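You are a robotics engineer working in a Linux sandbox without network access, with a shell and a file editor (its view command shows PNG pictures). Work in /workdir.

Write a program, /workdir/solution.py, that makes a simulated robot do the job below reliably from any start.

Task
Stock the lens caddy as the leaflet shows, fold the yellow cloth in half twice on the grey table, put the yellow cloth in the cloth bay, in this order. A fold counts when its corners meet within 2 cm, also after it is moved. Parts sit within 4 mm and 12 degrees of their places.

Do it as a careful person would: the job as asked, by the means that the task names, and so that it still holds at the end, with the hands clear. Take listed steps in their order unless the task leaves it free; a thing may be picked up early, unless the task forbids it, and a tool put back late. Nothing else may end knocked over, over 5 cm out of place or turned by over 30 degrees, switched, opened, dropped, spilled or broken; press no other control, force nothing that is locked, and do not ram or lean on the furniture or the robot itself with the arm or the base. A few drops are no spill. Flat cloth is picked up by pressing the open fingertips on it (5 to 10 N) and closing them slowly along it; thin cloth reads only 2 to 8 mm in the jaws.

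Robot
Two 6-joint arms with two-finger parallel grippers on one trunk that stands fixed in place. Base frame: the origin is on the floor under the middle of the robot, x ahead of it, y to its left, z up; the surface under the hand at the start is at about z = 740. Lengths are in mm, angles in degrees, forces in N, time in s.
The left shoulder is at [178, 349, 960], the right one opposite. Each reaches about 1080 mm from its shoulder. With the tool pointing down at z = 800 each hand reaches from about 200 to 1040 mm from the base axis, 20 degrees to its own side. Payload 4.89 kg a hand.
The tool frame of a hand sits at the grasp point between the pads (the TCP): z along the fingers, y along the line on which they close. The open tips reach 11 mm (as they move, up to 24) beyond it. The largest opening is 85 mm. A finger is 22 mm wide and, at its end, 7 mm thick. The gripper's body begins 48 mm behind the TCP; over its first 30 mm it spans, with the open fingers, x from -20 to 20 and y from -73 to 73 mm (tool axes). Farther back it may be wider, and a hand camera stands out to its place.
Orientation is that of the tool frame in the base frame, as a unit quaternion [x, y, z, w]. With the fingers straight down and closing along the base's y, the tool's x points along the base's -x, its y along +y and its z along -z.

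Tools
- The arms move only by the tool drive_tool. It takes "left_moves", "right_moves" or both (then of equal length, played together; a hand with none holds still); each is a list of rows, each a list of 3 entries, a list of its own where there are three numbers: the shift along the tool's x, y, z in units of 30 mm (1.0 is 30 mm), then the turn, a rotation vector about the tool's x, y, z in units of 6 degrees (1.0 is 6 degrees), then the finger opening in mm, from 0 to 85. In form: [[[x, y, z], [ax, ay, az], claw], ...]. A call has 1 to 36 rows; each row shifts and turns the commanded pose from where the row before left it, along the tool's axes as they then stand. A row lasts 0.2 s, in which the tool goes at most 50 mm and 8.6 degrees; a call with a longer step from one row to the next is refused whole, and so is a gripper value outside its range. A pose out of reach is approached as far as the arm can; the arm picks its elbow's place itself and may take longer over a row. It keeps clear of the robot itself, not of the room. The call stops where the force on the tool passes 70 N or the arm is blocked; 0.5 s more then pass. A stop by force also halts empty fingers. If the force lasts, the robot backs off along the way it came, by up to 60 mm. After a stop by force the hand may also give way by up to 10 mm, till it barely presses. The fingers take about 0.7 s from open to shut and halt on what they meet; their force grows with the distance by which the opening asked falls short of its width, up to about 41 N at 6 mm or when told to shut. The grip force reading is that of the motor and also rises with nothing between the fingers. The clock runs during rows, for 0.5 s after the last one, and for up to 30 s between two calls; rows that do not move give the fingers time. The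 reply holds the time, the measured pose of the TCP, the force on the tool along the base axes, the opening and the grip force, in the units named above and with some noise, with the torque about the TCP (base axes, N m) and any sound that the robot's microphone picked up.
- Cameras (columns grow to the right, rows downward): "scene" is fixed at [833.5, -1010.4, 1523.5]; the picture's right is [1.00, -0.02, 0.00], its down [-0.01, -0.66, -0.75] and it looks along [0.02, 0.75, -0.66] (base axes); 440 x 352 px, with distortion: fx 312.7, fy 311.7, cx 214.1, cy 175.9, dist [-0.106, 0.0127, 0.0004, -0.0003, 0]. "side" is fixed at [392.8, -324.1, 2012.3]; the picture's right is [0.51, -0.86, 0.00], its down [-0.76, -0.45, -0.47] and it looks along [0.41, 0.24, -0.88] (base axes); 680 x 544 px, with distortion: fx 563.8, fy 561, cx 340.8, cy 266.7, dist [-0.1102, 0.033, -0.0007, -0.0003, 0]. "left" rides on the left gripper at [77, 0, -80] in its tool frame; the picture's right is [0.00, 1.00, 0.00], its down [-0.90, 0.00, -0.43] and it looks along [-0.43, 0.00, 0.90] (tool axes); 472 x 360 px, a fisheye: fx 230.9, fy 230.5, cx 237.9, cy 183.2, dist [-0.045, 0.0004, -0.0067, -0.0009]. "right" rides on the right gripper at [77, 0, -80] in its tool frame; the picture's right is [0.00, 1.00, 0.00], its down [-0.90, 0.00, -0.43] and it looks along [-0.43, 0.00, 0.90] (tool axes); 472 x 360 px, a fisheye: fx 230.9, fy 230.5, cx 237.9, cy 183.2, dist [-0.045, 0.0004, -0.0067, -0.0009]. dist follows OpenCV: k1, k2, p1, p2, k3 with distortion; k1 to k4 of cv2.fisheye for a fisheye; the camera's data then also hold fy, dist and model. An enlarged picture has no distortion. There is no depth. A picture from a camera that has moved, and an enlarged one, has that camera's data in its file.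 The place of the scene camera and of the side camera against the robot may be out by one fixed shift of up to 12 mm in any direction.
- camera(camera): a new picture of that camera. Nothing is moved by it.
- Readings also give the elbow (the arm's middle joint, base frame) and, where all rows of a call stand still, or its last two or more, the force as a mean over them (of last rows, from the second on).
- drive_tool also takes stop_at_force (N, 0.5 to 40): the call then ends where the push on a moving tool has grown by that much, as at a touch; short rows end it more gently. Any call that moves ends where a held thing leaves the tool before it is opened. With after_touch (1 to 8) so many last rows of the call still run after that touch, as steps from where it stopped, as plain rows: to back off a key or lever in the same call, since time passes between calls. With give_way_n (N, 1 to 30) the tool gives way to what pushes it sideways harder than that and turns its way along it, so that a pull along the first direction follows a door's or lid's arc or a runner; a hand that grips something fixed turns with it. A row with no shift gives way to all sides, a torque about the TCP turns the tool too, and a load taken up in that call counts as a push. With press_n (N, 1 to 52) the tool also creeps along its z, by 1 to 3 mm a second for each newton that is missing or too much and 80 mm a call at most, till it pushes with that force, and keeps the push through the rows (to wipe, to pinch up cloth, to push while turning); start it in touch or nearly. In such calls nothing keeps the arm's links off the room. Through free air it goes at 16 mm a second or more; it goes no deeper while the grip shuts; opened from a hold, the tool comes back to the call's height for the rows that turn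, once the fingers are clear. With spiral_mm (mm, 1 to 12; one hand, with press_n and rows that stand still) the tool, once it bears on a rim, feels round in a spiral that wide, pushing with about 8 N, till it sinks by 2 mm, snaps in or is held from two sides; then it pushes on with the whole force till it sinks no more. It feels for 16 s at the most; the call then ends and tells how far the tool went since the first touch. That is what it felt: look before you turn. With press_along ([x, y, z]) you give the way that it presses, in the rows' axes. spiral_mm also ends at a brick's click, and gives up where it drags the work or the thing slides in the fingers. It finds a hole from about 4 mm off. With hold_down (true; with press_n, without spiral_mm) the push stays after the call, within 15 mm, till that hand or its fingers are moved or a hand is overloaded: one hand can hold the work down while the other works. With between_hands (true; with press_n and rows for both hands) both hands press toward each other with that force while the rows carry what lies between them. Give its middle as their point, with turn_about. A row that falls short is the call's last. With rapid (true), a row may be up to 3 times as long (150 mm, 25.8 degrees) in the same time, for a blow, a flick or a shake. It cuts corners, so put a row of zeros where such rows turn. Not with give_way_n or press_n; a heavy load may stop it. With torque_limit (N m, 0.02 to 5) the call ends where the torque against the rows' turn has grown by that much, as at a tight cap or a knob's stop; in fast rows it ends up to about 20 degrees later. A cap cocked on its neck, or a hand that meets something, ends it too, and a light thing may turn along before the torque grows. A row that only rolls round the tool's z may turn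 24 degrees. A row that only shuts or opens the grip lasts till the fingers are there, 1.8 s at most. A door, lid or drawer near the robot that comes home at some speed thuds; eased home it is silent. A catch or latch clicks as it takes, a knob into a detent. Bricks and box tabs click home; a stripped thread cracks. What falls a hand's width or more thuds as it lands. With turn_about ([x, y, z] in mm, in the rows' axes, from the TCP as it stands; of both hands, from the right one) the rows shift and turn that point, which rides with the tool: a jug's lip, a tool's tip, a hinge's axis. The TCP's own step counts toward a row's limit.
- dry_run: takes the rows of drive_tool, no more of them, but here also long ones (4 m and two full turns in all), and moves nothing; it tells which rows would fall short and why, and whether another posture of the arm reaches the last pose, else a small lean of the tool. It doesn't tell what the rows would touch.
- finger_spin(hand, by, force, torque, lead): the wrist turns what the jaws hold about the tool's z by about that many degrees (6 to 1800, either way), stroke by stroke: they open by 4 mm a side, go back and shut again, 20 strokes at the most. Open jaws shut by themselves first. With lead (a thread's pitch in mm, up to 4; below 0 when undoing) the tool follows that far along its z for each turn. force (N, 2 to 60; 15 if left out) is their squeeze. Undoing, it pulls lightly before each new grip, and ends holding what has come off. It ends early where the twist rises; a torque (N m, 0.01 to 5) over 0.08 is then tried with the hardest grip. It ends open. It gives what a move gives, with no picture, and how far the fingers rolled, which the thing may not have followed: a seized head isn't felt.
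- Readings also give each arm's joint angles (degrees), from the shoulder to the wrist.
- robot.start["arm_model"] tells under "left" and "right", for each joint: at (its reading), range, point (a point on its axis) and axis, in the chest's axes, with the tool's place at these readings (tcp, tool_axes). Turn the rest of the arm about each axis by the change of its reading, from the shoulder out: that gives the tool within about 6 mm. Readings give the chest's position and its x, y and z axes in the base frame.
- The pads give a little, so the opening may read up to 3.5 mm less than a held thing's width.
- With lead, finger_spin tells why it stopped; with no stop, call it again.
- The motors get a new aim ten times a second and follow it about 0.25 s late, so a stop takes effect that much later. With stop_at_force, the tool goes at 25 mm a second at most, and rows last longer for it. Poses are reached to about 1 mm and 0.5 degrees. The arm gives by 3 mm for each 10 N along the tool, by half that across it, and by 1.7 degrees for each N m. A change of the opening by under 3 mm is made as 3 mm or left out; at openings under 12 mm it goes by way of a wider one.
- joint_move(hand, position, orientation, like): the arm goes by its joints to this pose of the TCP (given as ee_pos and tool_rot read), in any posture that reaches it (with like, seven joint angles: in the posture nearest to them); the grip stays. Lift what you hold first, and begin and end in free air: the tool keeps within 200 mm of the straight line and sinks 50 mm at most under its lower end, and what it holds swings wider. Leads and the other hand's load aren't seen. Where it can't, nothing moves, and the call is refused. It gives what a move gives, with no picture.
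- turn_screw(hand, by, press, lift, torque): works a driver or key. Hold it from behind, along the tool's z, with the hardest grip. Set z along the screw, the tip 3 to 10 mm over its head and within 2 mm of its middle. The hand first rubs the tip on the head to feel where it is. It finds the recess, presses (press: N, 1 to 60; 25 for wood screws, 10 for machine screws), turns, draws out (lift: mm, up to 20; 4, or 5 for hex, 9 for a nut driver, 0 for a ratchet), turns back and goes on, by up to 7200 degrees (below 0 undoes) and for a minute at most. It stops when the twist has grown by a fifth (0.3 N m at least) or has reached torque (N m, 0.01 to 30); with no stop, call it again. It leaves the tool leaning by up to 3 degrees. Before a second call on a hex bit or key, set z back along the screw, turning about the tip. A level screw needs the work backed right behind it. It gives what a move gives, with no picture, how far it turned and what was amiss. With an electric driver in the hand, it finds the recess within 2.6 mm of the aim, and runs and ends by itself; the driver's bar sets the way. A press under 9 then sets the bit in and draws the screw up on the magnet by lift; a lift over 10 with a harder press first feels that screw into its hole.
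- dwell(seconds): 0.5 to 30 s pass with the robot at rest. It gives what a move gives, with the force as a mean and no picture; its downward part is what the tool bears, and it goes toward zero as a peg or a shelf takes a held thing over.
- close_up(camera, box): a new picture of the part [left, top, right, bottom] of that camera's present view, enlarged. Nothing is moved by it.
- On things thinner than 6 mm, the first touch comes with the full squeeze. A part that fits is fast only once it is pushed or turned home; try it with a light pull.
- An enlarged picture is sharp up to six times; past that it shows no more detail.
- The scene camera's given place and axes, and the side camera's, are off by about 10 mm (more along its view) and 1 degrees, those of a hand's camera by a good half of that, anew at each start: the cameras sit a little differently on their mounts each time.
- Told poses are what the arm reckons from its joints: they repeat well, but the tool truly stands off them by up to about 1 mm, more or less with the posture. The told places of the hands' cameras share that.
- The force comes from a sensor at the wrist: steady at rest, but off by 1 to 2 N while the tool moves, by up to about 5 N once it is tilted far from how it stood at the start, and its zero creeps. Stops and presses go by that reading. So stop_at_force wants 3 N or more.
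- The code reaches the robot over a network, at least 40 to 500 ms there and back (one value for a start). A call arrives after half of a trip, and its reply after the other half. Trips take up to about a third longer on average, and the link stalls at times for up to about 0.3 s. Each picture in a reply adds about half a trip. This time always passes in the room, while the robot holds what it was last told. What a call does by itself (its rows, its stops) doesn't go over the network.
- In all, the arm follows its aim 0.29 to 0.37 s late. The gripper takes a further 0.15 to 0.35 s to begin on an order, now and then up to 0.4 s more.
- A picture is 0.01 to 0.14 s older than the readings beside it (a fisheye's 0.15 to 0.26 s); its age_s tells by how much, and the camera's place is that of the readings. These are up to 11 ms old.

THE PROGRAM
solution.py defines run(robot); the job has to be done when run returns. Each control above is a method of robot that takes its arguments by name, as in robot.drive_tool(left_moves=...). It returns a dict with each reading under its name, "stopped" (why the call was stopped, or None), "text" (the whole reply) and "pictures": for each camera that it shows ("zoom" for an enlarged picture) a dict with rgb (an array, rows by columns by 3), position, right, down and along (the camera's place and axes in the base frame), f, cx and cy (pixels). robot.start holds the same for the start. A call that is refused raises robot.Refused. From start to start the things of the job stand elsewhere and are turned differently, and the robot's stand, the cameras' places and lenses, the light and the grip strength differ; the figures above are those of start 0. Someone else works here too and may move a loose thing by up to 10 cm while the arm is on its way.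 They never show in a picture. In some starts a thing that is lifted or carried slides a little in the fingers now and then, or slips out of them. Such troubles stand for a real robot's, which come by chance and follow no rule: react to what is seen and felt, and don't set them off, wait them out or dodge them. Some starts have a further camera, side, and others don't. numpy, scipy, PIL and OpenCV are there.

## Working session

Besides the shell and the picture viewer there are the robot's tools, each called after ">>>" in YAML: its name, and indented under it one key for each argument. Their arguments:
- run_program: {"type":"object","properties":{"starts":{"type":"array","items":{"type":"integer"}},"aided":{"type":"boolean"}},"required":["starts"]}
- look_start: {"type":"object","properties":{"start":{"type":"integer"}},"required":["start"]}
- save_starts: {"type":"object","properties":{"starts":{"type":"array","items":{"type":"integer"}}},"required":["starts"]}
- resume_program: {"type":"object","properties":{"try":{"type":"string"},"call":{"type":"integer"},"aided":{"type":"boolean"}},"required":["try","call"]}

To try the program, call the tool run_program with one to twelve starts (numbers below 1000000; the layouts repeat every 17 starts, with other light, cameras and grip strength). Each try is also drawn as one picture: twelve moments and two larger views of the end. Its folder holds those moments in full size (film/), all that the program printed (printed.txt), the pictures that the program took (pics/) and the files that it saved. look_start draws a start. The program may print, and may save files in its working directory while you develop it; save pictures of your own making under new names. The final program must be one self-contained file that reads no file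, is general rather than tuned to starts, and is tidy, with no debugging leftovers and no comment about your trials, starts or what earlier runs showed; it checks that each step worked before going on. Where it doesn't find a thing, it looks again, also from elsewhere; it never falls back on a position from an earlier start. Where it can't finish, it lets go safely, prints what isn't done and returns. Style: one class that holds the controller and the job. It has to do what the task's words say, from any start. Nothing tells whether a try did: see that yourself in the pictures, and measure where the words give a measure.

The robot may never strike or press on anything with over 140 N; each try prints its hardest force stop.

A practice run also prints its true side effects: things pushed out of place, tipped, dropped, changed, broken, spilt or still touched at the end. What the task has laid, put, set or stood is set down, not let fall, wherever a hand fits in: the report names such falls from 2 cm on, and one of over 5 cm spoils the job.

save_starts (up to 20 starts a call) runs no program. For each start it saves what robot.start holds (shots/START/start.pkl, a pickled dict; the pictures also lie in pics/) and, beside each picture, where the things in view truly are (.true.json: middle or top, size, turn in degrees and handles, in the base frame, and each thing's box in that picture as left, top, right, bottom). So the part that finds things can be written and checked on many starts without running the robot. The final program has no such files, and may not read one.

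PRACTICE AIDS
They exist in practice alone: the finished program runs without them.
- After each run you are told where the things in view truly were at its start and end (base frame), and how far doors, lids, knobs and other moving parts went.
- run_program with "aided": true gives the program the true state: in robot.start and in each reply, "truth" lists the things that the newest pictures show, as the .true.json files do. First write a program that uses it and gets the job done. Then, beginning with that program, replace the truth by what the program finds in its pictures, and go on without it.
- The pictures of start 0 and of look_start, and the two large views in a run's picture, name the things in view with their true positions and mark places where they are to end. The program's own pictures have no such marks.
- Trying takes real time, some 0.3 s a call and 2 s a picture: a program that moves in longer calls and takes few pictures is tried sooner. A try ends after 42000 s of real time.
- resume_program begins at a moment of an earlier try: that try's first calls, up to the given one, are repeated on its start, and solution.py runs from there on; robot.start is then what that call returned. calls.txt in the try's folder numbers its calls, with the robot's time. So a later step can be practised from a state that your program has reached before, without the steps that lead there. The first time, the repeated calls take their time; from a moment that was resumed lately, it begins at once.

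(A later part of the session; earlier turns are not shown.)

```bash
cd /workdir; cat src/20_camera.py src/25_table.py src/55_arms.py
```

```text
    # ----------------------------------------------------------------- cameras

    @staticmethod
    def project(picture, points):
        """The pixels at which a picture shows these points."""
        seen = (np.asarray(points, float) - picture["eye"]) @ picture["axes"]
        if picture.get("model") == "fisheye":
            aside = np.maximum(np.hypot(seen[..., 0], seen[..., 1]), 1e-9)
            angle = np.minimum(np.arctan2(aside, seen[..., 2]), 1.4)
            scale = angle * np.polyval(np.r_[picture["dist"][::-1], 1.0], angle ** 2) / aside
        else:
            scale = 1 / np.maximum(seen[..., 2], 1e-3)
        focal = np.array([picture["f"], picture.get("fy", picture["f"])])
        return seen[..., :2] * scale[..., None] * focal + [picture["cx"], picture["cy"]]

    @staticmethod
    def sample(image, pixels, outside=0.0):
        """The image's values at these pixels."""
        flat = np.clip(pixels.reshape(-1, 2), -9, 9999).astype(np.float32)
        grid = np.resize(flat, (len(flat) // 1000 + 1, 1000, 2))
        values = cv2.remap(np.asarray(image, np.float32), grid, None, cv2.INTER_LINEAR,
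                           borderValue=(outside,) * 4)
        return values.reshape(-1, *image.shape[2:])[:len(flat)].reshape(*pixels.shape[:-1], *image.shape[2:])

    @staticmethod
    def mounted(picture, mount):
        """The picture with its camera put right by the mount's shift and turn."""
        u, _, v = np.linalg.svd(np.array([picture["right"], picture["down"], picture["along"]]).T)
        axes = u @ v
        return dict(picture, eye=picture["position"] + axes @ mount[:3],
                    axes=axes @ Rotation.from_rotvec(mount[3:], degrees=True).as_matrix())

    def camera_at(self, hand, pose):
        """The hand's camera, without a picture, as it stands at a pose."""
        rotation = self.attitude(pose)
        told = {key: rotation.apply(self.lens[hand][key]) for key in ("position", "right", "down", "along")}
        told["position"] += pose[:3]
        return self.mounted({**self.lens[hand], **told}, self.mount[hand])

    def look(self, hand, points=None):
        """A new picture from a hand's camera, enlarged to the points if any are given."""
        pose = self.pose(hand)
        box = None
        if points is not None:
            pixels = self.project(self.camera_at(hand, pose), points).reshape(-1, 2)
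            low = np.maximum(pixels.min(0) - 3, 0)
            high = np.minimum(pixels.max(0) + 3, self.lens[hand]["rgb"].shape[1::-1])
            if 20 < (high - low).min() and (high - low).max() < 300:
                box = [int(edge) for edge in np.r_[low, high]]
        if box:
            picture = self.robot.close_up(camera=hand, box=box)["pictures"]["zoom"]
        else:
            picture = self.robot.camera(camera=hand)["pictures"][hand]
        return self.develop(hand, picture, pose, self.width(hand))

    def develop(self, hand, picture, pose, opening):
        """Adds to a picture its true camera, what the fingers hide, and colours set by the table's grey."""
        self.skews[hand].append(picture["position"] - pose[:3] - self.attitude(pose).apply(CAMERA_PLACE))
        position = picture["position"] - np.median(self.skews[hand], 0)
        picture = self.mounted(dict(picture, hand=hand, position=position, opening=opening), self.mount[hand])
        rgb = picture["rgb"].astype(np.float32)
        hidden = np.zeros(rgb.shape[:2], np.uint8)
        if picture.get("model") == "fisheye":
            rows, columns = np.indices(hidden.shape)
            hidden[np.hypot(columns - picture["cx"], rows - picture["cy"]) > 0.99 * picture["f"]] = 1
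        margin = 1.5 if self.mount[hand].any() else 6.0
        boxes = self.hand_boxes(opening)[:9]
        boxes[3, 0, 1], boxes[7, 1, 1] = max(boxes[3, 0, 1], 10), min(boxes[7, 1, 1], -10)
        boxes[8, 1, 2] = -55
        for low, high in boxes:
            corners = np.stack(np.meshgrid(*np.linspace(low - margin, high + margin, 4).T), -1).reshape(-1, 3)
            pixels = self.project(picture, pose[:3] + self.attitude(pose).apply(corners))
            cv2.fillConvexPoly(hidden, cv2.convexHull(np.clip(pixels, -3000, 3000).astype(np.int32)), 1)
        picture["open"] = 1.0 - hidden
        shown = rgb[hidden == 0]
        grey = shown[(np.ptp(shown, axis=1) < 0.2 * shown.max(1)) & (shown @ [1, -1.84, 1] > 0) & (shown.max(1) < 250)]
        if len(grey) > 500:
            grey = grey[grey.sum(1) > 0.6 * np.percentile(grey.sum(1), 90)]
            self.grey[hand] = np.maximum(np.median(grey, 0), 30)
        picture["tone"] = cv2.GaussianBlur(rgb, (0, 0), 0.7) / self.grey[hand].astype(np.float32)
        picture["hsv"] = cv2.cvtColor(picture["tone"], cv2.COLOR_RGB2HSV)
        return picture

    def coloured(self, picture, colour):
        """Which pixels show this colour; a speck is a small patch of greys that stands out."""
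        hue, saturation, value = np.moveaxis(picture["hsv"], -1, 0)
        if colour in COLOURS:
            first, last, pale, dark = COLOURS[colour]
            return ((hue - first) % 360 < last - first) & (saturation > pale) & (value > dark)
        if colour == "black":
            return value < 0.47
        if colour == "dusky":
            return (value < 0.34) | self.coloured(picture, "violet")
        if colour == "brown":
            return (value < 0.85) & (saturation < 0.55)
        if colour in ("white", "steel"):
            return (saturation < 0.25) & (value > (0.55 if colour == "white" else 0.25))
        if colour == "speck":
            spread = ndimage.maximum_filter(value, 11) - ndimage.minimum_filter(value, 11)
            return (spread > 0.16) & (ndimage.maximum_filter(saturation, 7) < 0.25)
        return value > -1

    @staticmethod
    def plane(low, high, pitch, z):
        """A level grid of points, indexed by x and then by y."""
        x, y = np.meshgrid(np.arange(low[0], high[0], pitch), np.arange(low[1], high[1], pitch), indexing="ij")
        return np.stack([x, y, np.full(x.shape, float(z))], -1)

    def share(self, pictures, images, grid):
        """The mean of an image per picture over the pictures that show each grid point, and their count."""
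        total, count = np.zeros(grid.shape[:-1]), np.zeros(grid.shape[:-1])
        for picture, image in zip(pictures, images):
            pixels = self.project(picture, grid)
            shown = self.sample(picture["open"], pixels) > 0.99
            total += shown * self.sample(image, pixels)
            count += shown
        return total / np.maximum(count, 1), count

    def viewpoint(self, hand, point, distance, yaw, lean=0.0):
        """The pose at which the camera sees the point from that far, clear of the fingers, or None.

        With no lean the fingers point straight down. The hand leans out as far as reach and wall demand.
        """
        point = np.asarray(point, float)
        yaw = self.wrap(yaw, self.bearing(hand, point))
        out = self.turn(-yaw).apply(self.unit((point - self.shoulder[hand]) * [1, 1, 0]))
        for more in range(0, 55, 5):
            pose = np.array([0, 0, 0, yaw, lean + more * out[0], more * out[1]], float)
            pose[:3] = point - self.attitude(pose).apply(distance * SIGHT + CAMERA_PLACE)
            if self.fits(hand, pose, 10) and self.corners(pose, 85.0)[:, 2].min() > TABLE_Z + 115:
                return pose
        return None

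    # ---------------------------------------------------- fitting known shapes

    def drawn(self, picture, body, points, tangents):
        """Pixels and pixel normals of a body's edge points, and the pixels per mm at each."""
        places = body[0] + body[1].apply(points)
        pixels = self.project(picture, places)
        along = self.unit(self.project(picture, places + 0.5 * body[1].apply(tangents)) - pixels)
        normals = np.stack([along[:, 1], -along[:, 0]], -1)
        across = self.unit(np.cross(body[1].apply(tangents), places - picture["eye"]))
        scale = np.abs(np.sum((self.project(picture, places + across) - pixels) * normals, -1))
        return pixels, normals, np.maximum(scale, 0.1)

    def edge_strength(self, picture, pixels, normals, blur):
        """How clearly, from 0 to 1, the picture has an edge across each normal."""
        key = ("tensor", round(blur, 1))
        if key not in picture:
            smooth = cv2.GaussianBlur(np.log(picture["tone"] + 0.12), (0, 0), max(0.6, 0.6 * blur))
            dy, dx = np.gradient(smooth, axis=(0, 1))
            tensor = np.stack([(dx * dx).sum(-1), (dx * dy).sum(-1), (dy * dy).sum(-1)], -1)
            picture[key] = cv2.GaussianBlur(tensor, (0, 0), max(0.5, 0.5 * blur)) * (1.5 + blur) ** 2
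        xx, xy, yy = np.moveaxis(self.sample(picture[key], pixels), -1, 0)
        across = xx * normals[..., 0] ** 2 + 2 * xy * normals[..., 0] * normals[..., 1] + yy * normals[..., 1] ** 2
        step = np.sqrt(np.maximum(across, 0)) - np.sqrt(np.maximum(xx + yy - across, 0))
        return np.maximum(step, 0) / (np.abs(step) + 0.12)

    def sweep(self, picture, shape, body, shifts, pitch):
        """How well the shape fits the picture at each of these shifts from the body's place."""
        points, tangents, patches = shape(picture, body)
        _, normals, scale = self.drawn(picture, body, points, tangents)
        pixels = self.project(picture, body[0] + shifts[:, None] + body[1].apply(points))
        shown = self.sample(picture["open"], pixels) > 0.99
        strength = self.edge_strength(picture, pixels, normals, 0.5 * pitch * np.median(scale))
        score = np.where(shown, strength, 0.15).mean(1)
        right = []
        for colour, places in patches.items():
            pixels = self.project(picture, body[0] + shifts[:, None] + body[1].apply(places))
            shown = self.sample(picture["open"], pixels) > 0.99
            right.append(np.where(shown, self.sample(self.coloured(picture, colour), pixels), 0.5).mean(1))
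        return score * np.mean(right, 0) ** 2 if right else score

    def search(self, picture, shape, body, span, pitch):
        """The best fit of the shape within span of the body's place, and its score."""
        shifts = self.plane((-span, -span), (span + 0.1, span + 0.1), pitch, 0).reshape(-1, 3)
        scores = self.sweep(picture, shape, body, shifts, pitch)
        return (body[0] + shifts[scores.argmax()], body[1]), scores.max()

    def match(self, picture, shape, body, reach):
        """Pairs the shape's edge points with the nearest clear edges within reach mm of them."""
        points, tangents, _ = shape(picture, body)
        pixels, normals, scale = self.drawn(picture, body, points, tangents)
        offsets = np.linspace(-1, 1, 41) * (reach * scale[:, None] + 1.5)
        line = pixels[:, None] + offsets[..., None] * normals[:, None]
        aside = normals[:, None, ::-1] * [1, -1]
        strip = sum(self.sample(picture["tone"], line + k * aside) for k in (-1.5, 0, 1.5)) / 3
        slope = np.linalg.norm(ndimage.gaussian_filter1d(strip, 1.5, axis=1, order=1), axis=-1)
        slope /= (strip.mean((1, 2))[:, None] + 0.12) * np.diff(offsets)[:, :1]
        peak = (slope > np.roll(slope, 1, 1)) & (slope >= np.roll(slope, -1, 1))
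        peak[:, [0, -1]] = False
        best = (slope * peak * np.exp(-np.linspace(-1.3, 1.3, 41) ** 2)).argmax(1)
        index = np.arange(len(points))
        shown = self.sample(picture["open"], line).min(1) > 0.99
        found = shown & peak[index, best] & (slope[index, best] > 0.03)
        return dict(picture=picture, points=points[found], pixels=line[index, best][found],
                    normals=normals[found] / scale[found, None], shown=shown.sum())

    def solve(self, matches, body, slack, axes=Rotation.identity()):
        """Moves the body, by about slack along and about the axes, onto its matched edges.

        With twelve slacks the camera's mount is fitted too. Returns the body and how
        much of its visible outline lies on edges.
        """
        slack = np.asarray(slack, float)
        free = slack > 0
        hand = matches[0]["picture"]["hand"]

        def unpack(values):
            change = np.zeros(len(slack))
            change[free] = values * slack[free]
            swing = Rotation.from_rotvec(axes.apply(change[3:6]), degrees=True)
            return (body[0] + axes.apply(change[:3]), swing * body[1]), change[6:]

        def misses(values):
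            moved, mount = unpack(values)
            out = []
            for pair in matches:
                picture = self.mounted(pair["picture"], mount) if len(mount) else pair["picture"]
                pixels = self.project(picture, moved[0] + moved[1].apply(pair["points"]).reshape(-1, 3))
                out.append(np.sum((pixels - pair["pixels"]) * pair["normals"], -1))
            return np.concatenate(out + [0.3 * values])

        if sum(len(pair["points"]) for pair in matches) < 12:
            return body, 0.0
        rough = least_squares(misses, np.zeros(free.sum()), loss="soft_l1", f_scale=0.3)
        fine = least_squares(misses, rough.x, loss="cauchy", f_scale=0.3)
        moved, mount = unpack(fine.x)
        if len(mount):
            self.mount[hand] = mount
        pixel = np.concatenate([np.linalg.norm(pair["normals"], axis=-1) for pair in matches])
        close = np.sum(np.abs(fine.fun[:-free.sum()]) < np.maximum(0.7, pixel))
        return moved, close / sum(pair["shown"] for pair in matches)

    def align(self, picture, shape, body, slack, reaches=(2.5, 1.2), axes=Rotation.identity()):
        """Fits the shape to the picture's edges from close by."""
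        quality = 0.0
        for reach in reaches:
            body, quality = self.solve([self.match(picture, shape, body, reach)], body, slack, axes)
        return body, quality

    # --------------------------------------------------------------- the table

    def survey(self, hand, views):
        """Pictures of the table from high above, for views given as x, y and lean."""
        pictures = []
        for x, y, lean in views:
            pose = self.viewpoint(hand, [x, y, TABLE_Z], 420, 0, lean)
            if pose is not None:
                self.travel(hand, pose, rest=2)
                pictures.append(self.look(hand))
                if self.held:
                    self.carried()
                    pictures[-1] = self.without(pictures[-1], [self.held])
        return pictures

    def spot_table(self, pictures):
        """The low and high corner of the table's top, or None."""
        grid = self.plane((250, -1000), (1300, 800), 4.0, TABLE_Z)
        grey = [(picture["hsv"][..., 1] < 0.13) & (picture["hsv"][..., 2] > 0.55)
                & (picture["tone"] @ [1, -1.88, 1] > 0) for picture in pictures]
        top = self.share(pictures, grey, grid)[0]
        bounds = np.zeros((2, 2))
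        for axis, least in ((1, 800), (0, 380)):
            steps = ndimage.gaussian_filter1d(top.sum(1 - axis), 1.0, order=1)
            line = grid[..., axis].mean(1 - axis)
            pairs = (steps[:, None] - steps) * (line - line[:, None] > least)
            bounds[:, axis] = line[list(np.unravel_index(pairs.argmax(), pairs.shape))]
            top *= np.abs(grid[..., 1] - (bounds[1, 1] - 300)) < 300
        return bounds if pairs.max() > 20 else None

    # -------------------------------------------------------- both arms at once

    def limbs(self, hand, pose):
        """Balls, as x, y, z and radius, that fill a hand and its arm at a pose."""
        rotation = self.attitude(pose)
        along = rotation.apply(UP)
        wrist = pose[:3] - WRIST_BACK * along
        aside = self.turn(self.bearing(hand, wrist)).apply([0.0, 1.0, 0.0])
        link = wrist - WRIST_AHEAD * self.unit(np.cross(along, aside))
        forearm = link + SIDE[hand] * WRIST_ASIDE * aside
        back = self.shoulder[hand] - forearm
        rise = self.unit(np.cross(aside, back)) * np.sqrt(max(0.0, ARM_SPAN ** 2 - back @ back))
        elbow, inboard = forearm + 0.47 * back + 0.5 * rise, -SIDE[hand] * WRIST_ASIDE * aside
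        balls = [np.c_[pose[:3] + rotation.apply(HAND_BALLS[:, :3]), HAND_BALLS[:, 3]]]
        for start, end, radius in ((wrist + 60 * along, wrist - 15 * along, 58), (link, forearm, 58),
                                   (forearm, elbow, 52), (elbow, elbow + inboard, 66),
                                   (elbow + inboard, self.shoulder[hand] + inboard, 60)):
            balls.append(np.c_[np.linspace(start, end, 7), np.full(7, radius)])
        return np.vstack(balls)

    @staticmethod
    def apart(some, others):
        """The least distance between two sets of balls."""
        distances = np.linalg.norm(some[:, None, :3] - others[:, :3], axis=-1)
        return (distances - some[:, None, 3] - others[:, 3]).min(initial=1000.0)

    def tips_at(self, place, yaw, pitch=0.0, roll=0.0):
        """The pose that has the shut fingers' tips at a place."""
        pose = np.array([0, 0, 0, yaw, pitch, roll], float)
        pose[:3] = place - self.attitude(pose).apply(self.tip_length(0) * UP)
        return pose

    def tips(self, hand):
        pose = self.pose(hand)
        return pose[:3] + self.attitude(pose).apply(self.tip_length(0) * UP)

    def allowed(self, hand, options, rises):
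        """Of the options, each a cost and a pose, those that clear the room at these rises; the cheapest first."""
        for cost, pose in sorted(options, key=lambda option: option[0]):
            if all(self.fits(hand, self.raised(pose, rise), 5, PINCH) for rise in rises):
                balls = self.limbs(hand, pose)
                if self.apart(balls, self.clutter) > 2 and (balls[2:, 2] - balls[2:, 3]).min() > TABLE_Z:
                    yield cost, pose, balls

    def easiest(self, options, rises=(0,)):
        """The least cost at which each hand takes one of its options clear of the other, and the poses."""
        streams = [self.allowed(hand, options[hand], rises) for hand in options]
        found = [[] for _ in options]
        for count in (1, 8, 60):
            found = [some + list(islice(stream, count)) for some, stream in zip(found, streams)]
            for choice in sorted(product(*found), key=lambda choice: sum(option[0] for option in choice)):
                if len(choice) < 2 or self.apart(choice[0][2], choice[1][2]) > ARM_GAP:
                    return sum(option[0] for option in choice), {hand: one[1] for hand, one in zip(options, choice)}
        return np.inf, None
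```

```bash
cd /workdir; cat src/60_cloth_see.py src/65_cloth_hands.py
```

```text
    # ---------------------------------------------------------- seeing the cloth

    def trace(self, picture, middle):
        """The cloth as a picture shows it from above, mapped at 1 mm to the pixel round a place; or None.

        depth is the distance from its outline, positive inside, and rough how much it is creased.
        """
        grid = self.plane(middle - 280, middle + 280, 1.0, middle[2])
        pixels = self.project(picture, grid)
        tone = self.sample(picture["tone"], pixels)
        yellow = self.sample(self.coloured(picture, "yellow"), pixels) > 0.5
        patches, count = ndimage.label(ndimage.binary_opening(ndimage.binary_closing(yellow, iterations=2)))
        sizes = np.bincount(patches.ravel(), minlength=2)[1:]
        if sizes.max() < 0.07 * CLOTH ** 2:
            return None
        mask = ndimage.binary_fill_holes(patches == 1 + sizes.argmax())
        tint = 1 - tone[..., 2] / np.maximum(tone[..., 0], 0.05)
        mask = (ndimage.binary_erosion(mask, iterations=3)
                | ndimage.binary_dilation(mask, iterations=2) & (tint > 0.62 * np.median(tint[mask])))
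        mask = ndimage.gaussian_filter(mask.astype(float), 1.0) > 0.5
        outline = max(cv2.findContours(mask.astype(np.uint8), cv2.RETR_EXTERNAL, cv2.CHAIN_APPROX_NONE)[0], key=len)
        outline = ndimage.gaussian_filter1d(outline[:, 0, ::-1].astype(float), 1.5, axis=0, mode="wrap")
        run = np.cumsum(np.linalg.norm(outline - np.roll(outline, 1, 0), axis=1))
        outline = np.stack([np.interp(np.arange(0, run[-1], 1.0), run, axis, period=run[-1]) for axis in outline.T], -1)
        depth = ndimage.distance_transform_edt(mask) - ndimage.distance_transform_edt(~mask)
        shade = np.log(tone[..., :2].mean(-1) + 0.05)
        rough = ndimage.gaussian_gradient_magnitude(shade, 2.0) * (depth > 5)
        shown = ndimage.binary_erosion(self.sample(picture["open"], pixels) > 0.99)
        return dict(origin=grid[0, 0, :2], depth=depth, rough=rough, outline=outline + grid[0, 0, :2],
                    middle=grid[mask].mean(0), area=mask.sum() / CLOTH ** 2, whole=shown[depth > -4].all(), tone=tone)

    def mapped(self, cloth, key, points):
        """The values of one of the cloth's maps at these points."""
        return self.sample(cloth[key], (np.asarray(points)[..., :2] - cloth["origin"])[..., ::-1], -300.0)

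    def vertices(self, cloth):
        """The outline's corners. Each has its place, angle, two straight sides and how clean a corner it is."""
        outline = cloth["outline"]
        ahead, behind = (self.unit(np.roll(outline, shift, 0) - outline) for shift in (-22, 22))
        angles = np.degrees(np.arccos(np.clip(np.sum(ahead * behind, -1), -1, 1)))
        angles[self.mapped(cloth, "depth", outline + 11 * (ahead + behind)) < 0] = 180
        found = []
        for index in np.flatnonzero((angles == ndimage.minimum_filter1d(angles, 41, mode="wrap")) & (angles < 145)):
            place, ways, ends = outline[index], [], []
            for way in (1, -1):
                side = np.roll(outline, -index, 0)[::way][4:int(1.1 * CLOTH)]
                ways.append(self.unit(side[30:50].mean(0) - side[:12].mean(0)))
                lengths = [length for length in range(10, len(side), 3)
                           if self.bow(side[:length]) < 2.5 + 0.035 * length]
                ends.append(side[max(lengths, default=10)])
            angle = np.degrees(np.arccos(ways[0] @ ways[1]))
            patch = self.plane((6, 6), (56, 56), 2.0, 0)[..., :2].reshape(-1, 2)
            rough = np.percentile(self.mapped(cloth, "rough", place + patch[patch.sum(1) < 70] @ ways), 95)
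            runs = np.linalg.norm(ends - place, axis=1)
            clean = np.exp(-((angle - 90) / 24) ** 2 - (rough / 0.022) ** 2) * min(1.0, runs.min() / 60)
            found.append(dict(place=place, angle=angle, ways=ways, ends=ends, runs=runs, clean=clean, rough=rough))
        return found

    def bow(self, line):
        """How far a line of points strays from the chord between its ends."""
        along = self.unit(line[-1] - line[0])
        return np.abs((line - line[0]) @ [-along[1], along[0]]).max()

    def see_cloth(self, near):
        """Looks down on the cloth near a place till it is wholly in view; returns its map, or None."""
        for hand, distance in (("right", 370), ("right", 370), ("right", 450), ("left", 450)):
            middle = np.r_[near[:2], self.ground(near) + 2]
            pose = self.viewpoint(hand, middle, distance, 0)
            if pose is None:
                continue
            self.park(OTHER[hand])
            self.opening[hand] = 85.0
            self.travel(hand, pose, rest=2)
            picture = self.look(hand)
            cloth = self.trace(picture, middle)
            if cloth is not None and cloth["whole"]:
                picture = self.look(hand, np.c_[cloth["outline"], np.full(len(cloth["outline"]), middle[2])][::10, None] + 25 * AROUND)
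                cloth = self.trace(picture, cloth["middle"])
                self.keep("cloth", dict(p=picture, t=self.truth("yellow cloth")))
            if cloth is not None and cloth["whole"]:
                return cloth
            near = near if cloth is None else cloth["middle"]
        return None

    def leeway(self, points):
        """How far these points lie inside the free part of the table."""
        return self.sample(self.free, (points[..., :2] - self.table[0] + 200)[..., ::-1] / 4, -200.0)

    def map_room(self, taken, heights):
        """Maps the free part of the table and fills what stands on it with balls."""
        grid = self.plane(self.table[0] - 200, self.table[1] + 200, 4.0, TABLE_Z)
        local = self.caddy[1].inv().apply(grid.reshape(-1, 3) - self.caddy[0]).reshape(grid.shape)
        caddy = (np.abs(local[..., :2]) - CADDY_HALF).max(-1)
        on = ((grid[..., :2] > self.table[0]) & (grid[..., :2] < self.table[1])).all(-1)
        free = on & (caddy > 0) & ~taken(grid)
        self.free = 4 * (ndimage.distance_transform_edt(free) - ndimage.distance_transform_edt(~free))
        walls = grid[(np.abs(caddy + 2) < 2)][::3] + (CADDY_TOP - 5) * UP
        balls = [np.c_[walls, np.full(len(walls), 5.0)]]
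        for name, (foot, rotation) in self.parts.items():
            radius = PARTS[name]["hole"][2]
            axis = np.linspace(radius, self.height(name) - radius / 2, 5)[:, None] * rotation.apply(UP)
            balls.append(np.c_[foot + axis, np.full(5, radius + 2)])
        coarse = grid[::6, ::6]
        places = coarse[taken(coarse)]
        for share in (0.3, 0.65, 1.0):
            balls.append(np.c_[places + (share * heights(places) - 14)[:, None] * UP, np.full(len(places), 18.0)])
        self.clutter = np.vstack(balls)

    # -------------------------------------------------------- handling the cloth

    def pinch_options(self, place, yaw, cost=0.0):
        """Costs and poses at which the open fingertips stand on both sides of a place, at any pitch."""
        options = []
        for pitch in range(-40, 41, 8):
            pose = np.array([0, 0, 0, yaw, pitch, 0], float)
            touch = [np.clip(pitch / 2, -7, 7), 0, self.tip_length(PINCH) + 1.5]
            pose[:3] = np.r_[place[:2], TABLE_Z] - self.attitude(pose).apply(touch)
            options.append((cost + abs(pitch) / 3, pose))
        return options

    def corner_options(self, hand, cloth, place, outward):
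        """Pinches, at every yaw, that have both fingertips on the cloth as near to a place as can be."""
        spots = self.plane(place - 60, place + 60, 2.0, 0).reshape(-1, 3)
        spots = spots[self.mapped(cloth, "depth", spots) > 9]
        options = []
        for yaw in self.bearing(hand, place) + np.arange(-135, 136, 15):
            pads = self.turn(yaw).apply([[0, PINCH / 2 + 3, 0], [0, -PINCH / 2 - 3, 0]])
            fit = spots[self.mapped(cloth, "depth", spots[:, None] + pads).min(1) > 4]
            if len(fit):
                distances = np.linalg.norm(fit[:, :2] - place, axis=1)
                askew = abs(self.wrap(yaw + 180 - self.heading(outward)))
                options += self.pinch_options(fit[distances.argmin()], yaw, distances.min() / 2 + askew / 25)
        return options

    def unshifted(self, hand, cloth):
        """Whether a hand's camera shows the cloth where it was mapped."""
        picture = self.look(hand)
        grid = self.plane(self.tips(hand) - 90, self.tips(hand) + 90, 3.0, TABLE_Z + 3)
        yellow, shown = self.share([picture], [self.coloured(picture, "yellow")], grid)
        depth = self.mapped(cloth, "depth", grid)
        inside, outside = (shown > 0) & (depth > 8), (shown > 0) & (depth < -14)
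        wrong = np.sum(inside & (yellow < 0.5)) + np.sum(outside & (yellow > 0.5))
        self.note("unshifted", hand, wrong, inside.sum(), picture=picture if wrong > 20 else None)
        return wrong < 40 + 0.12 * inside.sum()

    def outside(self, hand, pose, middle, rise):
        """The pose raised, and drawn away from the middle between the hands as far as there is room."""
        away = np.r_[(pose[:2] - middle[:2]) / max(50.0, np.linalg.norm(pose[:2] - middle[:2])), 0, 0, 0, 0]
        options = [(-by, self.raised(pose, rise) + by * away) for by in (40, 20)]
        return next(self.allowed(hand, options, (0,)), (0, self.raised(pose, rise)))[1]

    def pinch(self, cloth, poses, heading):
        """Pinches the cloth up with one hand or both, to draw it off along a heading; tells whether they hold it."""
        across = self.turn(heading).apply([0, 1, 0])
        middle = np.mean([pose[:3] for pose in poses.values()], 0)
        for hand in HANDS[::-1]:
            if hand not in poses:
                self.park(hand)
        for hand in sorted(poses, reverse=True):
            self.opening[hand] = PINCH
            self.travel(hand, self.outside(hand, poses[hand], middle, HOVER))
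        if not self.sweep_to({hand: [self.raised(pose, 45)] for hand, pose in poses.items()}, step=25.0, rest=2):
            return False
        if not all(self.unshifted(hand, cloth) for hand in poses):
            return False
        self.move({hand: [self.raised(pose, 20)] for hand, pose in poses.items()}, step=15.0)
        self.move({hand: [self.raised(pose, 3)] for hand, pose in poses.items()}, step=5.0, stop_at_force=5)
        self.gather(poses, np.r_[PINCH, PINCH, np.arange(PINCH - 5, 0, -5), 0, 0, 0], 7)
        self.note("pinched", *[x for hand in poses for x in (hand, self.pose(hand), self.pose(hand)[:3] - poses[hand][:3], self.width(hand))])
        self.facing = heading
        self.pinched = {hand: (np.sign((pose[:3] - middle) @ across), pose[3] - heading, pose[4])
                        for hand, pose in poses.items()}
        self.move({hand: [self.raised(self.pose(hand), 15)] for hand in poses}, step=8.0)
        return self.holds_cloth()

    def gather(self, hands, openings, force):
        """Takes the jaws through these openings with their tips pressed on the cloth.

        Two hands give way to each other by as much cloth as their inner fingers gather or let out.
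        """
        line = self.unit((self.tips("left") - self.tips("right")) * [1, 1, 0]) * (len(hands) > 1)
        rows = {}
        for hand in hands:
            way = self.attitude(self.pose(hand)).inv().apply(SIDE[hand] * line)
            changes = np.diff(openings, prepend=self.opening[hand])
            rows[hand] = [[(way * abs(way[1]) * change / 60).tolist(), [0, 0, 0], float(opening)]
                          for opening, change in zip(openings, changes)]
            self.opening[hand] = float(openings[-1])
        self.drive(rows, press_n=force)

    def holds_cloth(self):
        return all(self.width(hand) > 0.6 for hand in self.pinched)

    def sweep_to(self, ways, **options):
        """Moves the hands together; tells whether they got there."""
        stopped = self.move(ways, **options)
        short = max(np.linalg.norm(self.pose(hand)[:3] - way[-1][:3]) for hand, way in ways.items())
        if short > 10: self.note("SHORT", short, *[x for hand, way in ways.items() for x in (self.pose(hand), way[-1])], self.now["text"][:200])
        return not stopped and short < 10

    def hold(self):
        """The middle between the pinching fingertips, and their span."""
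        tips = np.array([self.tips(hand) for hand in self.pinched])
        return tips.mean(0), np.linalg.norm(tips[0] - tips[-1])

    def stance(self, middle, heading, span):
        """The cost and the poses, leaning as little as they may, of holding the cloth in this way."""
        options = {}
        for hand, (side, twist, pitch) in self.pinched.items():
            place = middle + self.turn(heading).apply([0, side * span / 2, 0])
            yaw = np.clip(heading + twist, *(self.bearing(hand, place) + np.array([-145, 145])))
            options[hand] = [(np.hypot(lean[0] - pitch, 1.5 * lean[1]) / 3 + abs(heading + twist - yaw),
                              self.tips_at(place, yaw, *lean))
                             for lean in LEANS if not lean[1] or place[2] > TABLE_Z + 35]
        return self.easiest(options)

    def bring(self, *stations, **options):
        """Carries the pinched cloth through stations of middle, heading and span; tells whether it got there."""
        middle, span = self.hold()
        last, ways = np.r_[middle, self.facing, span], []
        for station in (np.r_[station] for station in stations):
            count = 1 + int(max(abs(station[3] - last[3]) / 25, np.linalg.norm(station[:3] - last[:3]) / 170))
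            ways += [self.stance(at[:3], *at[3:])[1] for at in np.linspace(last, station, count + 1)[1:]]
            last = station
        if None in ways:
            self.note("NO STANCE", stations)
            return False
        self.facing = last[3]
        return self.sweep_to({hand: [way[hand] for way in ways] for hand in self.pinched}, **options) and self.holds_cloth()

    def stretch(self, most):
        """Draws the hands apart till the cloth between them is taut, and eases off a little."""
        middle, span = self.hold()
        poses = self.stance(middle, self.facing, most)[1]
        if poses is not None:
            self.move({hand: [pose] for hand, pose in poses.items()}, step=2.5, stop_at_force=3.5)
        middle, span = self.hold()
        self.note("stretched", span, self.now["left_force"], self.now["right_force"], self.width("left"), self.width("right"))
        return self.holds_cloth() and self.bring((middle, self.facing, span - 8), step=10.0, rest=2)

    def plan_lay(self, footprint, path, span, awkward):
        """The stations along which the hanging cloth is laid on a free part of the table, or None.

        The footprint and the path, as steps ahead and up, are given from where the hands' middle
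        ends, with x along their heading; awkward rates each heading.
        """
        ends = self.plane(self.table[0], self.table[1], 12.0, TABLE_Z).reshape(-1, 3)
        plans = []
        for heading in range(-180, 180, 15):
            heading = self.wrap(heading, self.facing)
            turn = self.turn(heading)
            room = self.leeway(ends[:, None] + turn.apply(footprint)).min(1)
            reach = np.linalg.norm(ends + turn.apply(footprint.mean(0)) - WORKPLACE, axis=1)
            costs = 2 * np.maximum(0, 25 - room) + reach / 10 + awkward(heading)
            plans.append((costs.min(), ends[costs.argmin()], heading))
        best = np.inf, None
        for cost, end, heading in sorted(plans, key=lambda plan: plan[0])[:10]:
            way = self.turn(heading).apply([1, 0, 0])
            stations = [(end + ahead * way + up * UP, heading, span) for ahead, up in path]
            if cost < best[0]:
                cost += sum(self.stance(*station)[0] for station in (stations[0], stations[-1])) / 2
                best = min(best, (cost, stations), key=lambda plan: plan[0])
        self.note("lay plan", best[0], best[1] and best[1][-1])
        return best[1]

    def lay(self, footprint, awkward):
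        """Lays the hanging cloth out by drawing it along the table; tells whether that went as planned."""
        stations = self.plan_lay(footprint, self.hold()[1], awkward)
        return (stations is not None and self.bring(stations[0], step=30.0, rest=6)
                and self.bring(*stations[1:], step=22.0, rest=2))

    def unpinch(self):
        """Lets the cloth go on the table, lowering it first if it still hangs, and lifts the hands off it."""
        middle, span = self.hold()
        if middle[2] > TABLE_Z + 25:
            places = self.plane(self.table[0], self.table[1], 20.0, TABLE_Z).reshape(-1, 3)
            place = places[np.argmax(np.minimum(self.leeway(places), 150) - np.linalg.norm(places - WORKPLACE, axis=1) / 5)]
            self.note("LOWERING", middle, place)
            self.bring((np.r_[place[:2], middle[2]], self.facing, span), step=25.0)
            self.bring((place + 18 * UP, self.facing, span), step=25.0)
        middle, hands, self.pinched = self.hold()[0], list(self.pinched), {}
        self.jaws({hand: 26.0 for hand in hands}, 3)
        self.move({hand: [self.raised(self.pose(hand), 35)] for hand in hands}, step=10.0)
        self.move({hand: [self.outside(hand, self.pose(hand), middle, HOVER - 35)] for hand in hands}, step=25.0)
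```

```bash
cd /workdir; cat src/70_fold.py src/dev.py; cat build.sh
```

```text
    # ------------------------------------------------- spreading and folding it

    @staticmethod
    def footprint(*corners):
        """Points all over a shape that is symmetric about the x axis, from the corners of one half."""
        return np.array([[x, share * y, 0] for first, second in zip(corners, corners[1:])
                         for x, y in np.linspace(first, second, 6) for share in np.linspace(-1, 1, 7)])

    def holds_on(self, cloth, trusted):
        """Places by which the cloth could be taken up, one or two each, with how true a corner each is; the best first."""
        corners = self.vertices(cloth)
        for corner in corners:
            place = corner["place"]
            diagonal = max(np.linalg.norm(other["place"] - place) for other in corners) > 1.27 * CLOTH
            known = [0.85 * trust for where, trust in trusted if np.linalg.norm(where[:2] - place) < 50 and corner["angle"] < 115]
            corner["trust"] = max(corner["clean"], 0.8 * diagonal * (corner["angle"] < 105), *known)
        holds = [(0.3 + 0.5 * corner["trust"] - abs(corner["angle"] - 80) / 400, [(corner["place"], corner["trust"])])
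                 for corner in corners]
        pairs = [[(one["place"], one["trust"]), (other["place"], other["trust"])] for one, other in combinations(corners, 2)]
        pairs += [[(corner["place"], corner["trust"]), (end, 0.0)] for corner in corners for end in corner["ends"]]
        for (first, trust), (second, more) in pairs:
            span = np.linalg.norm(first - second)
            straight = np.abs(self.mapped(cloth, "depth", np.linspace(first, second, 20))).max() < 16
            if 135 < span < 1.14 * CLOTH:
                holds.append((0.4 * (trust + more) + (0.42 if straight else 0.2) * min(1.0, span / (CLOTH - 15)),
                              [(first, trust), (second, more)]))
        self.note("corners", *[(c["place"].round().tolist(), int(c["angle"]), round(float(c["clean"]), 1), round(float(c["trust"]), 1)) for c in corners])
        return sorted(holds, key=lambda hold: -hold[0])

    def plan_hold(self, cloth, places):
        """The cost of pinching these places, the poses, the heading that the cloth trails, and each hand's place."""
        middle = np.mean(places, 0)
        way = self.unit(middle - cloth["middle"][:2])
        if len(places) == 1:
            choices = [{"right": places[0]}, {"left": places[0]}]
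        else:
            line = self.unit(places[0] - places[1])
            way = way - (way @ line) * line
            choices = [dict(zip(HANDS, order)) for order in (places, places[::-1])
                       if (order[0] - order[1]) @ [0, 1] > -0.3 * np.linalg.norm(order[0] - order[1])]
        plans = []
        for choice in choices:
            options = {hand: self.corner_options(hand, cloth, place, place - middle if len(places) > 1 else way)
                       for hand, place in choice.items()}
            cost, poses = self.easiest(options, (0, HOVER))
            if len(choice) > 1:
                cost += abs(self.wrap(self.heading(choice["left"] - choice["right"]) - 100)) / 4
            plans.append((cost + 30 * ("right" not in choice), poses, self.heading(way), choice))
        return min(plans, key=lambda plan: plan[0])

    def off_line(self, heading, wanted):
        """How far the line from the right hand to the left would be from a wanted one, at this heading."""
        return abs(heading + self.wrap(90 * self.pinched["left"][0] + self.facing, 90) - self.facing - wanted)

    def shake_out(self, cloth, trusted):
        """Takes the cloth up by its best corners and lays it out anew. Returns where it then has corners."""
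        best, poses = -np.inf, None
        for value, hold in self.holds_on(cloth, trusted):
            if value > best + 0.02:
                cost, *plan = self.plan_hold(cloth, [place for place, _ in hold])
                self.note("hold", value, cost, *[x for h in hold for x in (h[0].round(), float(h[1]))])
                if value - cost / 400 > best:
                    best, (poses, heading, places) = value - cost / 400, plan
                    trusts = {hand: trust for hand in places for place, trust in hold if place is places[hand]}
        if poses is None:
            raise self.Unfinished("the cloth lies out of reach")
        laid = False
        if self.pinch(cloth, poses, heading):
            middle, span = self.hold()
            over = np.r_[(middle[:2] + cloth["middle"][:2]) / 2, TABLE_Z + 1.2 * CLOTH]
            if len(poses) == 1:
                laid = (self.bring((over, heading, 0), step=30.0)
                        and self.lay(self.footprint((25, 20), (-225, 85), (-330, 25)),
                                     lambda heading: abs(self.wrap(heading + 90)) / 3))
            else:
                square = min(heading + np.arange(-180, 181, 5), key=lambda heading: self.off_line(heading, 90))
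                laid = (self.bring((over - 100 * UP, heading, span), (over, square, span), step=30.0, rest=3)
                        and self.stretch(1.3 * CLOTH)
                        and self.lay(self.footprint((25, 130), (-235, 130), (-290, 20)),
                                     lambda heading: self.off_line(heading, 90) / 3))
        trusted = [(self.tips(hand) + self.turn(self.facing).apply([12, 12 * side, 0]), trusts[hand])
                   for hand, (side, _) in self.pinched.items() if laid]
        near = self.hold()[0] - self.turn(self.facing).apply([130 * laid, 0, 0]) if self.pinched else cloth["middle"]
        if self.pinched:
            self.unpinch()
        return near, trusted

    def rectangle(self, cloth):
        """The middle, the half sides as vectors and the filled share of the least rectangle round the cloth."""
        corners = cv2.boxPoints(cv2.minAreaRect(cloth["outline"].astype(np.float32))).astype(float)
        sides = sorted([(corners[1] - corners[0]) / 2, (corners[2] - corners[1]) / 2], key=np.linalg.norm)
        return corners.mean(0), sides, cloth["area"] * CLOTH ** 2 / (4 * np.prod(np.linalg.norm(sides, axis=1)))

    def plan_fold(self, ends):
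        """The cost and poses of pinching the cloth up along the line between these two places on its edges."""
        plans = []
        for left, right in (ends, ends[::-1]):
            line = self.unit(left - right)
            options = {}
            for hand, place in (("left", left - INSET * line), ("right", right + INSET * line)):
                yaws = self.wrap(self.heading(-SIDE[hand] * line) + np.array([0, 180]), self.bearing(hand, place))
                options[hand] = [option for yaw, cost in zip(yaws, (0, 8)) for option in self.pinch_options(place, yaw, cost)]
            cost, poses = self.easiest(options, (0, HOVER)) if line[1] > -0.3 else (np.inf, None)
            plans.append((cost + abs(self.wrap(self.heading(line) - 90)) / 6, poses))
        return min(plans, key=lambda plan: plan[0])

    def fold(self, cloth, lines, length, wanted):
        """Lifts the cloth by one of these lines so that its halves hang together, and lays it down so."""
        cost, poses = min((self.plan_fold(ends) for ends in lines), key=lambda plan: plan[0])
        self.note("fold plan", cost, poses)
        if poses is None:
            return cloth["middle"]
        heading = self.heading(poses["left"] - poses["right"]) - 90
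        laid = False
        if self.pinch(cloth, poses, heading):
            middle, span = self.hold()
            shape = self.footprint((20, span / 2 + INSET), (-length, span / 2 + INSET))
            laid = (self.bring((middle + (length + 10) * UP, heading, span), step=18.0, rest=3)
                    and (self.dev_hang() or True)
                    and self.lay(shape, lambda heading: min(self.off_line(heading, line) for line in wanted) / 3))
        near = self.hold()[0] - self.turn(self.facing).apply([length / 2 * laid, 0, 0]) if self.pinched else cloth["middle"]
        if self.pinched:
            self.dev_laid()
            self.unpinch()
        return near

    # DEV ONLY
    logf = None
    count = 0
    def note(self, *a, picture=None, shape=None, body=None, image=None, marks=None):
        import time
        if Job.logf is None:
            Job.logf = open("log.txt", "w"); Job.t0 = time.time()
        def f(x):
            if isinstance(x, (float, np.floating)): return "%.2f" % x
            if isinstance(x, np.ndarray): return str(np.round(x.astype(float), 1).tolist()).replace(" ", "")
            return str(x)
        tag = ""
        if picture is not None or image is not None:
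            Job.count += 1; tag = "n%03d" % Job.count
            im = image if image is not None else picture["rgb"].copy()
            im = np.ascontiguousarray(im)
            if shape is not None and body is not None:
                pts, _, _ = shape(picture, body)
                for u in self.project(picture, body[0] + body[1].apply(pts)):
                    if np.abs(u).max() < 5000: cv2.circle(im, (int(u[0] * 16), int(u[1] * 16)), 10, (255, 0, 255), -1, cv2.LINE_AA, 4)
            if marks is not None:
                for u in self.project(picture, np.asarray(marks, float).reshape(-1, 3)):
                    if np.abs(u).max() < 5000: cv2.circle(im, (int(u[0]), int(u[1])), 3, (255, 0, 0), 1)
            cv2.imwrite(tag + "_" + str(a[0]).replace(" ", "_")[:20] + ".jpg", im[..., ::-1], [1, 92])
        print("%5.0f %6.1f c%d" % (time.time() - Job.t0, self.now["time_s"], getattr(self.robot, "calls", 0)), tag, *map(f, a), file=Job.logf, flush=True)
    def keep(self, name, data):
        import pickle
        def slim(x):
            if isinstance(x, dict): return {k: slim(v) for k, v in x.items() if k not in ("tone", "hsv", "open") and not isinstance(k, tuple)}
            if isinstance(x, (list, tuple)): return [slim(v) for v in x]
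            return x
        Job.count += 1
        pickle.dump(slim(data), open("k%03d_%s.pkl" % (Job.count, name), "wb"))
    def truth(self, name):
        return getattr(self.robot, "seen", {}).get(name)


class Counted:
    def __init__(s, r):
        s.r, s.calls, s.start, s.Refused, s.seen = r, 0, r.start, r.Refused, {}
        s.take(r.start)
    def take(s, out):
        for t in out.get("truth") or []: s.seen[t["name"]] = t
    def __getattr__(s, k):
        def call(**kw):
            s.calls += 1; out = getattr(s.r, k)(**kw); s.take(out); return out
        return call



def _cl(s, tag=''):
    c = s.truth('yellow cloth')
    if not c: return None
    q = np.array(c['own_corners'])
    s.note('CL', tag, q.astype(int).tolist(), c['top_z'], c['lies_open'], 'sides', np.linalg.norm(q - np.roll(q, 1, 0), axis=1).round(), 'diag', np.linalg.norm(q[:2] - q[2:], axis=1).round())
    return q
def _shot(s, tag, centre, size=420, cams=('scene', 'side')):
    for cam in cams:
        c = s.robot.start['pictures'].get(cam)
        if c is None: continue
        c = s.mounted(c, np.zeros(6)); u = s.project(c, np.array(centre, float)); k = size / 2 * c['f'] / np.linalg.norm(centre - c['eye'])
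        H, W = c['rgb'].shape[:2]
        try: r = s.robot.close_up(camera=cam, box=[int(max(0, u[0] - k)), int(max(0, u[1] - k)), int(min(W, u[0] + k)), int(min(H, u[1] + k))])
        except s.robot.Refused: continue
        s.note(tag + '_' + cam, image=r['pictures']['zoom']['rgb'])
def _hang(s): s.cl('hang'); s.note('widths', s.width('left'), s.width('right')); s.shot('hang', s.hold()[0] - 50 * UP, 380)
Job.cl, Job.shot, Job.dev_hang, Job.dev_laid = _cl, _shot, _hang, lambda s: s.cl('laid')
def _setup(s):
    tb = s.truth('grey table'); tc = np.array(tb.get('top', tb.get('centre')))[:2]
    s.table = np.array([tc - [242, 585], tc + [242, 585]]); cd = s.truth('lens caddy')
    s.caddy = np.r_[cd['centre'][:2], TABLE_Z], s.turn(cd['yaw'])
    s.parts = {n: (np.r_[s.truth(n)['centre'][:2], TABLE_Z], Rotation.identity()) for n in PARTS if s.truth(n)}
    def taken(g):
        t = (g[..., 0] > tc[0] + 47) & (g[..., 1] < tc[1] - 160) & (g[..., 0] < tc[0] + 242) & (g[..., 1] > tc[1] - 585)
        return t
    s.map_room(taken, lambda p: np.minimum(265, (p[:, 0] - tc[0] - 40) * 1.5))
    g = s.plane(s.table[0] - 200, s.table[1] + 200, 4.0, TABLE_Z)
    for n, (f, _) in s.parts.items(): s.free = np.minimum(s.free, np.linalg.norm(g - f, axis=-1) - PARTS[n]['hole'][2] - 10)
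Job.dev_setup = _setup
def _tq(s): return np.array(s.truth('yellow cloth')['own_corners'], float)
def _shake(s, way, amp, n, rows=1):
    out = {}
    for h in s.pinched:
        d = s.attitude(s.pose(h)).inv().apply(np.array(way, float) * amp) / 30
        row = lambda k: [(k * d / rows).tolist(), [0, 0, 0], 0.0]
        out[h] = [row(.5)] * rows + ([row(-1)] * rows + [row(1)] * rows) * n + [row(-.5)] * rows + [row(0)] * 6
    s.drive(out, rapid=True)
def _flip(s):
    s.facing += 180; s.pinched = {h: (-side, tw - 180, p) for h, (side, tw, p) in s.pinched.items()}
def _view(s, tag):
    c = s.see_cloth(np.array(s.truth('yellow cloth')['centre'])); return c, s.cl('STATE ' + tag)
Job.tq, Job.dev_shake, Job.dev_flip, Job.view = _tq, _shake, _flip, _view
KEEP = 'pinched facing opening mount skews grey table caddy parts stocked free clutter heap'.split()
def _save(s, **more):
    s.now = s.robot.dwell(seconds=0.5)
    import pickle
    pickle.dump({**{k: getattr(s, k) for k in KEEP}, **more}, open('state_%.1f.pkl' % s.now['time_s'], 'wb')); s.note('SAVED')
def _load(s):
    import pickle, glob
    fs = sorted(f for dt in (0, -.1, -.2, -.3, -.4, -.5, -.6, -.7, -.8, -.9, -1.0) for f in glob.glob('/workdir/runs/*_start%d/state_%.1f.pkl' % (s.S, s.robot.t0 + dt)))
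    if not fs: return False
    for k, v in pickle.load(open(fs[-1], 'rb')).items(): setattr(s, k, v)
    s.note('LOADED', fs[-1]); return True
Job.save, Job.load = _save, _load
def _p2(s, hand, corner, inward, d=30.0):
    place = corner + d * inward
    yaws = s.wrap(s.heading(inward) + np.array([0, 180]), s.bearing(hand, place))
    return [o for yaw, c in zip(yaws, (0, 12)) for o in s.pinch_options(place, yaw, c)]
Job.p2 = _p2
def _rev(s, to=40, force=4, touch=None):
    hands = list(s.pinched)
    s.move({h: [s.raised(s.pose(h), TABLE_Z + (touch or 4) - s.tips(h)[2])] for h in hands}, step=5.0, stop_at_force=4)
    s.gather(hands, np.r_[0, 0, 0, np.arange(12, to + 1, 4), to], force); s.cl('opened')
    s.note('released at', *[s.pose(h) for h in hands])
    middle = s.hold()[0]; s.pinched = {}
    s.move({h: [s.raised(s.pose(h), 30)] for h in hands}, step=10.0)
    s.move({h: [s.outside(h, s.pose(h), middle, 50)] for h in hands}, step=25.0)
def _take(s, cloth, corners, inwards, d=(35, 35)):
    best = None
    for order in ((0, 1), (1, 0)):
        if corners[order[0]][1] - corners[order[1]][1] < -60: continue
        cost, poses = s.easiest({h: s.p2(h, corners[i], inwards[i], d[i]) for h, i in zip(HANDS, order)}, (0, HOVER))
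        if best is None or cost < best[0]: best = cost, poses
    cost, poses = best; s.note('take', cost, *(poses or {}).values())
    line = s.unit(poses['left'][:2] - poses['right'][:2]); way = np.mean(corners, 0) - cloth['middle'][:2]
    if not s.pinch(cloth, poses, s.heading(way - (way @ line) * line)): raise s.Unfinished('pinch')
def _up(s, cloth, z=1.2 * CLOTH):
    middle, span = s.hold(); heading = s.facing
    over = np.r_[(middle[:2] + cloth["middle"][:2]) / 2, TABLE_Z + z]
    square = min(heading + np.arange(-180, 181, 5), key=lambda heading: s.off_line(heading, 90))
    s.bring((over - 100 * UP, heading, span), (over, square, span), step=30.0, rest=3); s.cl('up')
Job.rev, Job.take, Job.up = _rev, _take, _up
def _pin(s, hand, xy, yaw=0, force=10, opening=0.0, pitch=0):
    s.opening[hand] = opening
    pose = s.tips_at(np.r_[xy, TABLE_Z], yaw, pitch)
    s.travel(hand, s.raised(pose, 25)); s.go(hand, s.raised(pose, 1), step=6.0, stop_at_force=4)
    s.drive({hand: s.still(hand, 3)}, press_n=force, hold_down=True)
def _wipe(s, hand, a, b, yaw, force=2.5, opening=0.0, step=8.0, pitch=0):
    s.opening[hand] = opening
    pose = s.tips_at(np.r_[a, TABLE_Z], yaw, pitch); pose[2] += s.tip_length(opening) - s.tip_length(0)
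    s.travel(hand, s.raised(pose, 25), height=830); s.go(hand, s.raised(pose, 1), step=6.0, stop_at_force=3)
    here = s.pose(hand)
    s.go(hand, here + np.r_[np.subtract(b, a), 0, 0, 0, 0], step=step, press_n=force)
    s.note('wiped', here, s.pose(hand), s.now[hand + '_force'], s.now[OTHER[hand] + '_force'])
    s.go(hand, s.raised(s.pose(hand), 40), step=15.0)
Job.pin, Job.wipe = _pin, _wipe
def _under(s, far, width, wanted, d=37, top=0):
    """fold-under with true targets; far = indices of the free corners"""
    span = s.hold()[1]; inset = d / 2 ** .5
    end = 125 - inset
    path = [(x - end, z) for x, z in ((150, 235), (135, 200), (20, 88), (-8, 85), (40, 70), (end, 14))]
    st = s.plan_lay(s.footprint((65, width / 2 + 5), (-115, width / 2 + 5)), path, span, lambda heading: min(s.off_line(heading, w) for w in wanted) / 3)
    s.bring(st[0], step=30.0, rest=8); s.cl('over'); s.note('tips', *[s.tips(h) for h in HANDS]); s.shot('hang', s.hold()[0] - 100 * UP, 380, ('scene',))
    s.bring(*st[1:4], step=16.0, rest=2); s.cl('apex'); s.shot('apex', s.hold()[0] - 40 * UP, 380)
    s.bring(st[4], step=16.0, rest=2); q = s.cl('look')
    pics = [s.look(h) for h in HANDS]; s.keep('target', dict(p=pics, q=q, st=st, poses=[s.pose(h) for h in HANDS]))
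    for p in pics: s.note('look', picture=p)
    s.save(st=st)
    across = s.turn(s.facing).apply([0, 1, 0])
    T = sorted([np.mean([q[i] for i in f], 0) for f in far], key=lambda t: t @ across)
    heading = s.wrap(s.heading(T[1] - T[0]) - 90, s.facing); way = s.turn(heading).apply([1, 0, 0])
    mid = (T[0] + T[1]) / 2 - inset * way; mid[2] = TABLE_Z + 14 + top
    s.note('target', mid, heading, 'planned', st[-1], np.linalg.norm(T[1] - T[0]))
    s.bring((mid - 25 * way + 28 * UP, heading, span), (mid, heading, span), step=12.0, rest=2); s.cl('placed')
    s.rev(touch=4 + top)
Job.under = _under
def _grab(s, hand, centre, yaw, opening, force=7, drift=0.0, rate=5, lift=35, pitch=0, roll=0):
    """drift: share of half the closing by which the hand moves along its +y"""
    s.opening[hand] = float(opening)
    pose = np.array([0, 0, 0, yaw, pitch, roll], float)
    pose[:3] = np.r_[centre[:2], TABLE_Z] - s.attitude(pose).apply([np.clip(pitch / 2, -7, 7), 0, s.tip_length(opening) + 1.5])
    s.travel(hand, s.raised(pose, 25), height=810); s.go(hand, s.raised(pose, 2), step=5.0, stop_at_force=5)
    os_ = np.r_[opening, opening, np.arange(opening - rate, 0, -rate), 0, 0, 0]
    ch = -np.diff(os_, prepend=opening); s.opening[hand] = 0.0
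    s.drive({hand: [[[0, drift * c / 60, 0], [0, 0, 0], float(o)] for o, c in zip(os_, ch)]}, press_n=force)
    w = s.width(hand); z = s.tips(hand)[2]
    s.go(hand, s.raised(s.pose(hand), lift), step=8.0, rest=1)
    s.pinched = {hand: (0, 0, 0)}
    return w, s.width(hand), z
def _drop(s, hand, opening, drift=0.0, force=4):
    s.go(hand, s.raised(s.pose(hand), TABLE_Z + 14 - s.tips(hand)[2]), step=10.)
    s.go(hand, s.raised(s.pose(hand), -10), step=5.0, stop_at_force=4)
    os_ = np.r_[0, 0, np.arange(12, opening + 1, 5), opening, opening]; ch = -np.diff(os_, prepend=0); s.opening[hand] = float(opening)
    s.drive({hand: [[[0, drift * c / 60, 0], [0, 0, 0], float(o)] for o, c in zip(os_, ch)]}, press_n=force)
    s.go(hand, s.raised(s.pose(hand), 35), step=12.0); s.pinched = {}
Job.grab, Job.drop = _grab, _drop
#!/bin/bash
# dev build: ./build.sh main.py
cd /workdir; cat src/[0-9]*.py src/dev.py > lib.py; cat lib.py $1 > solution.py; python3 -m py_compile solution.py && date
```

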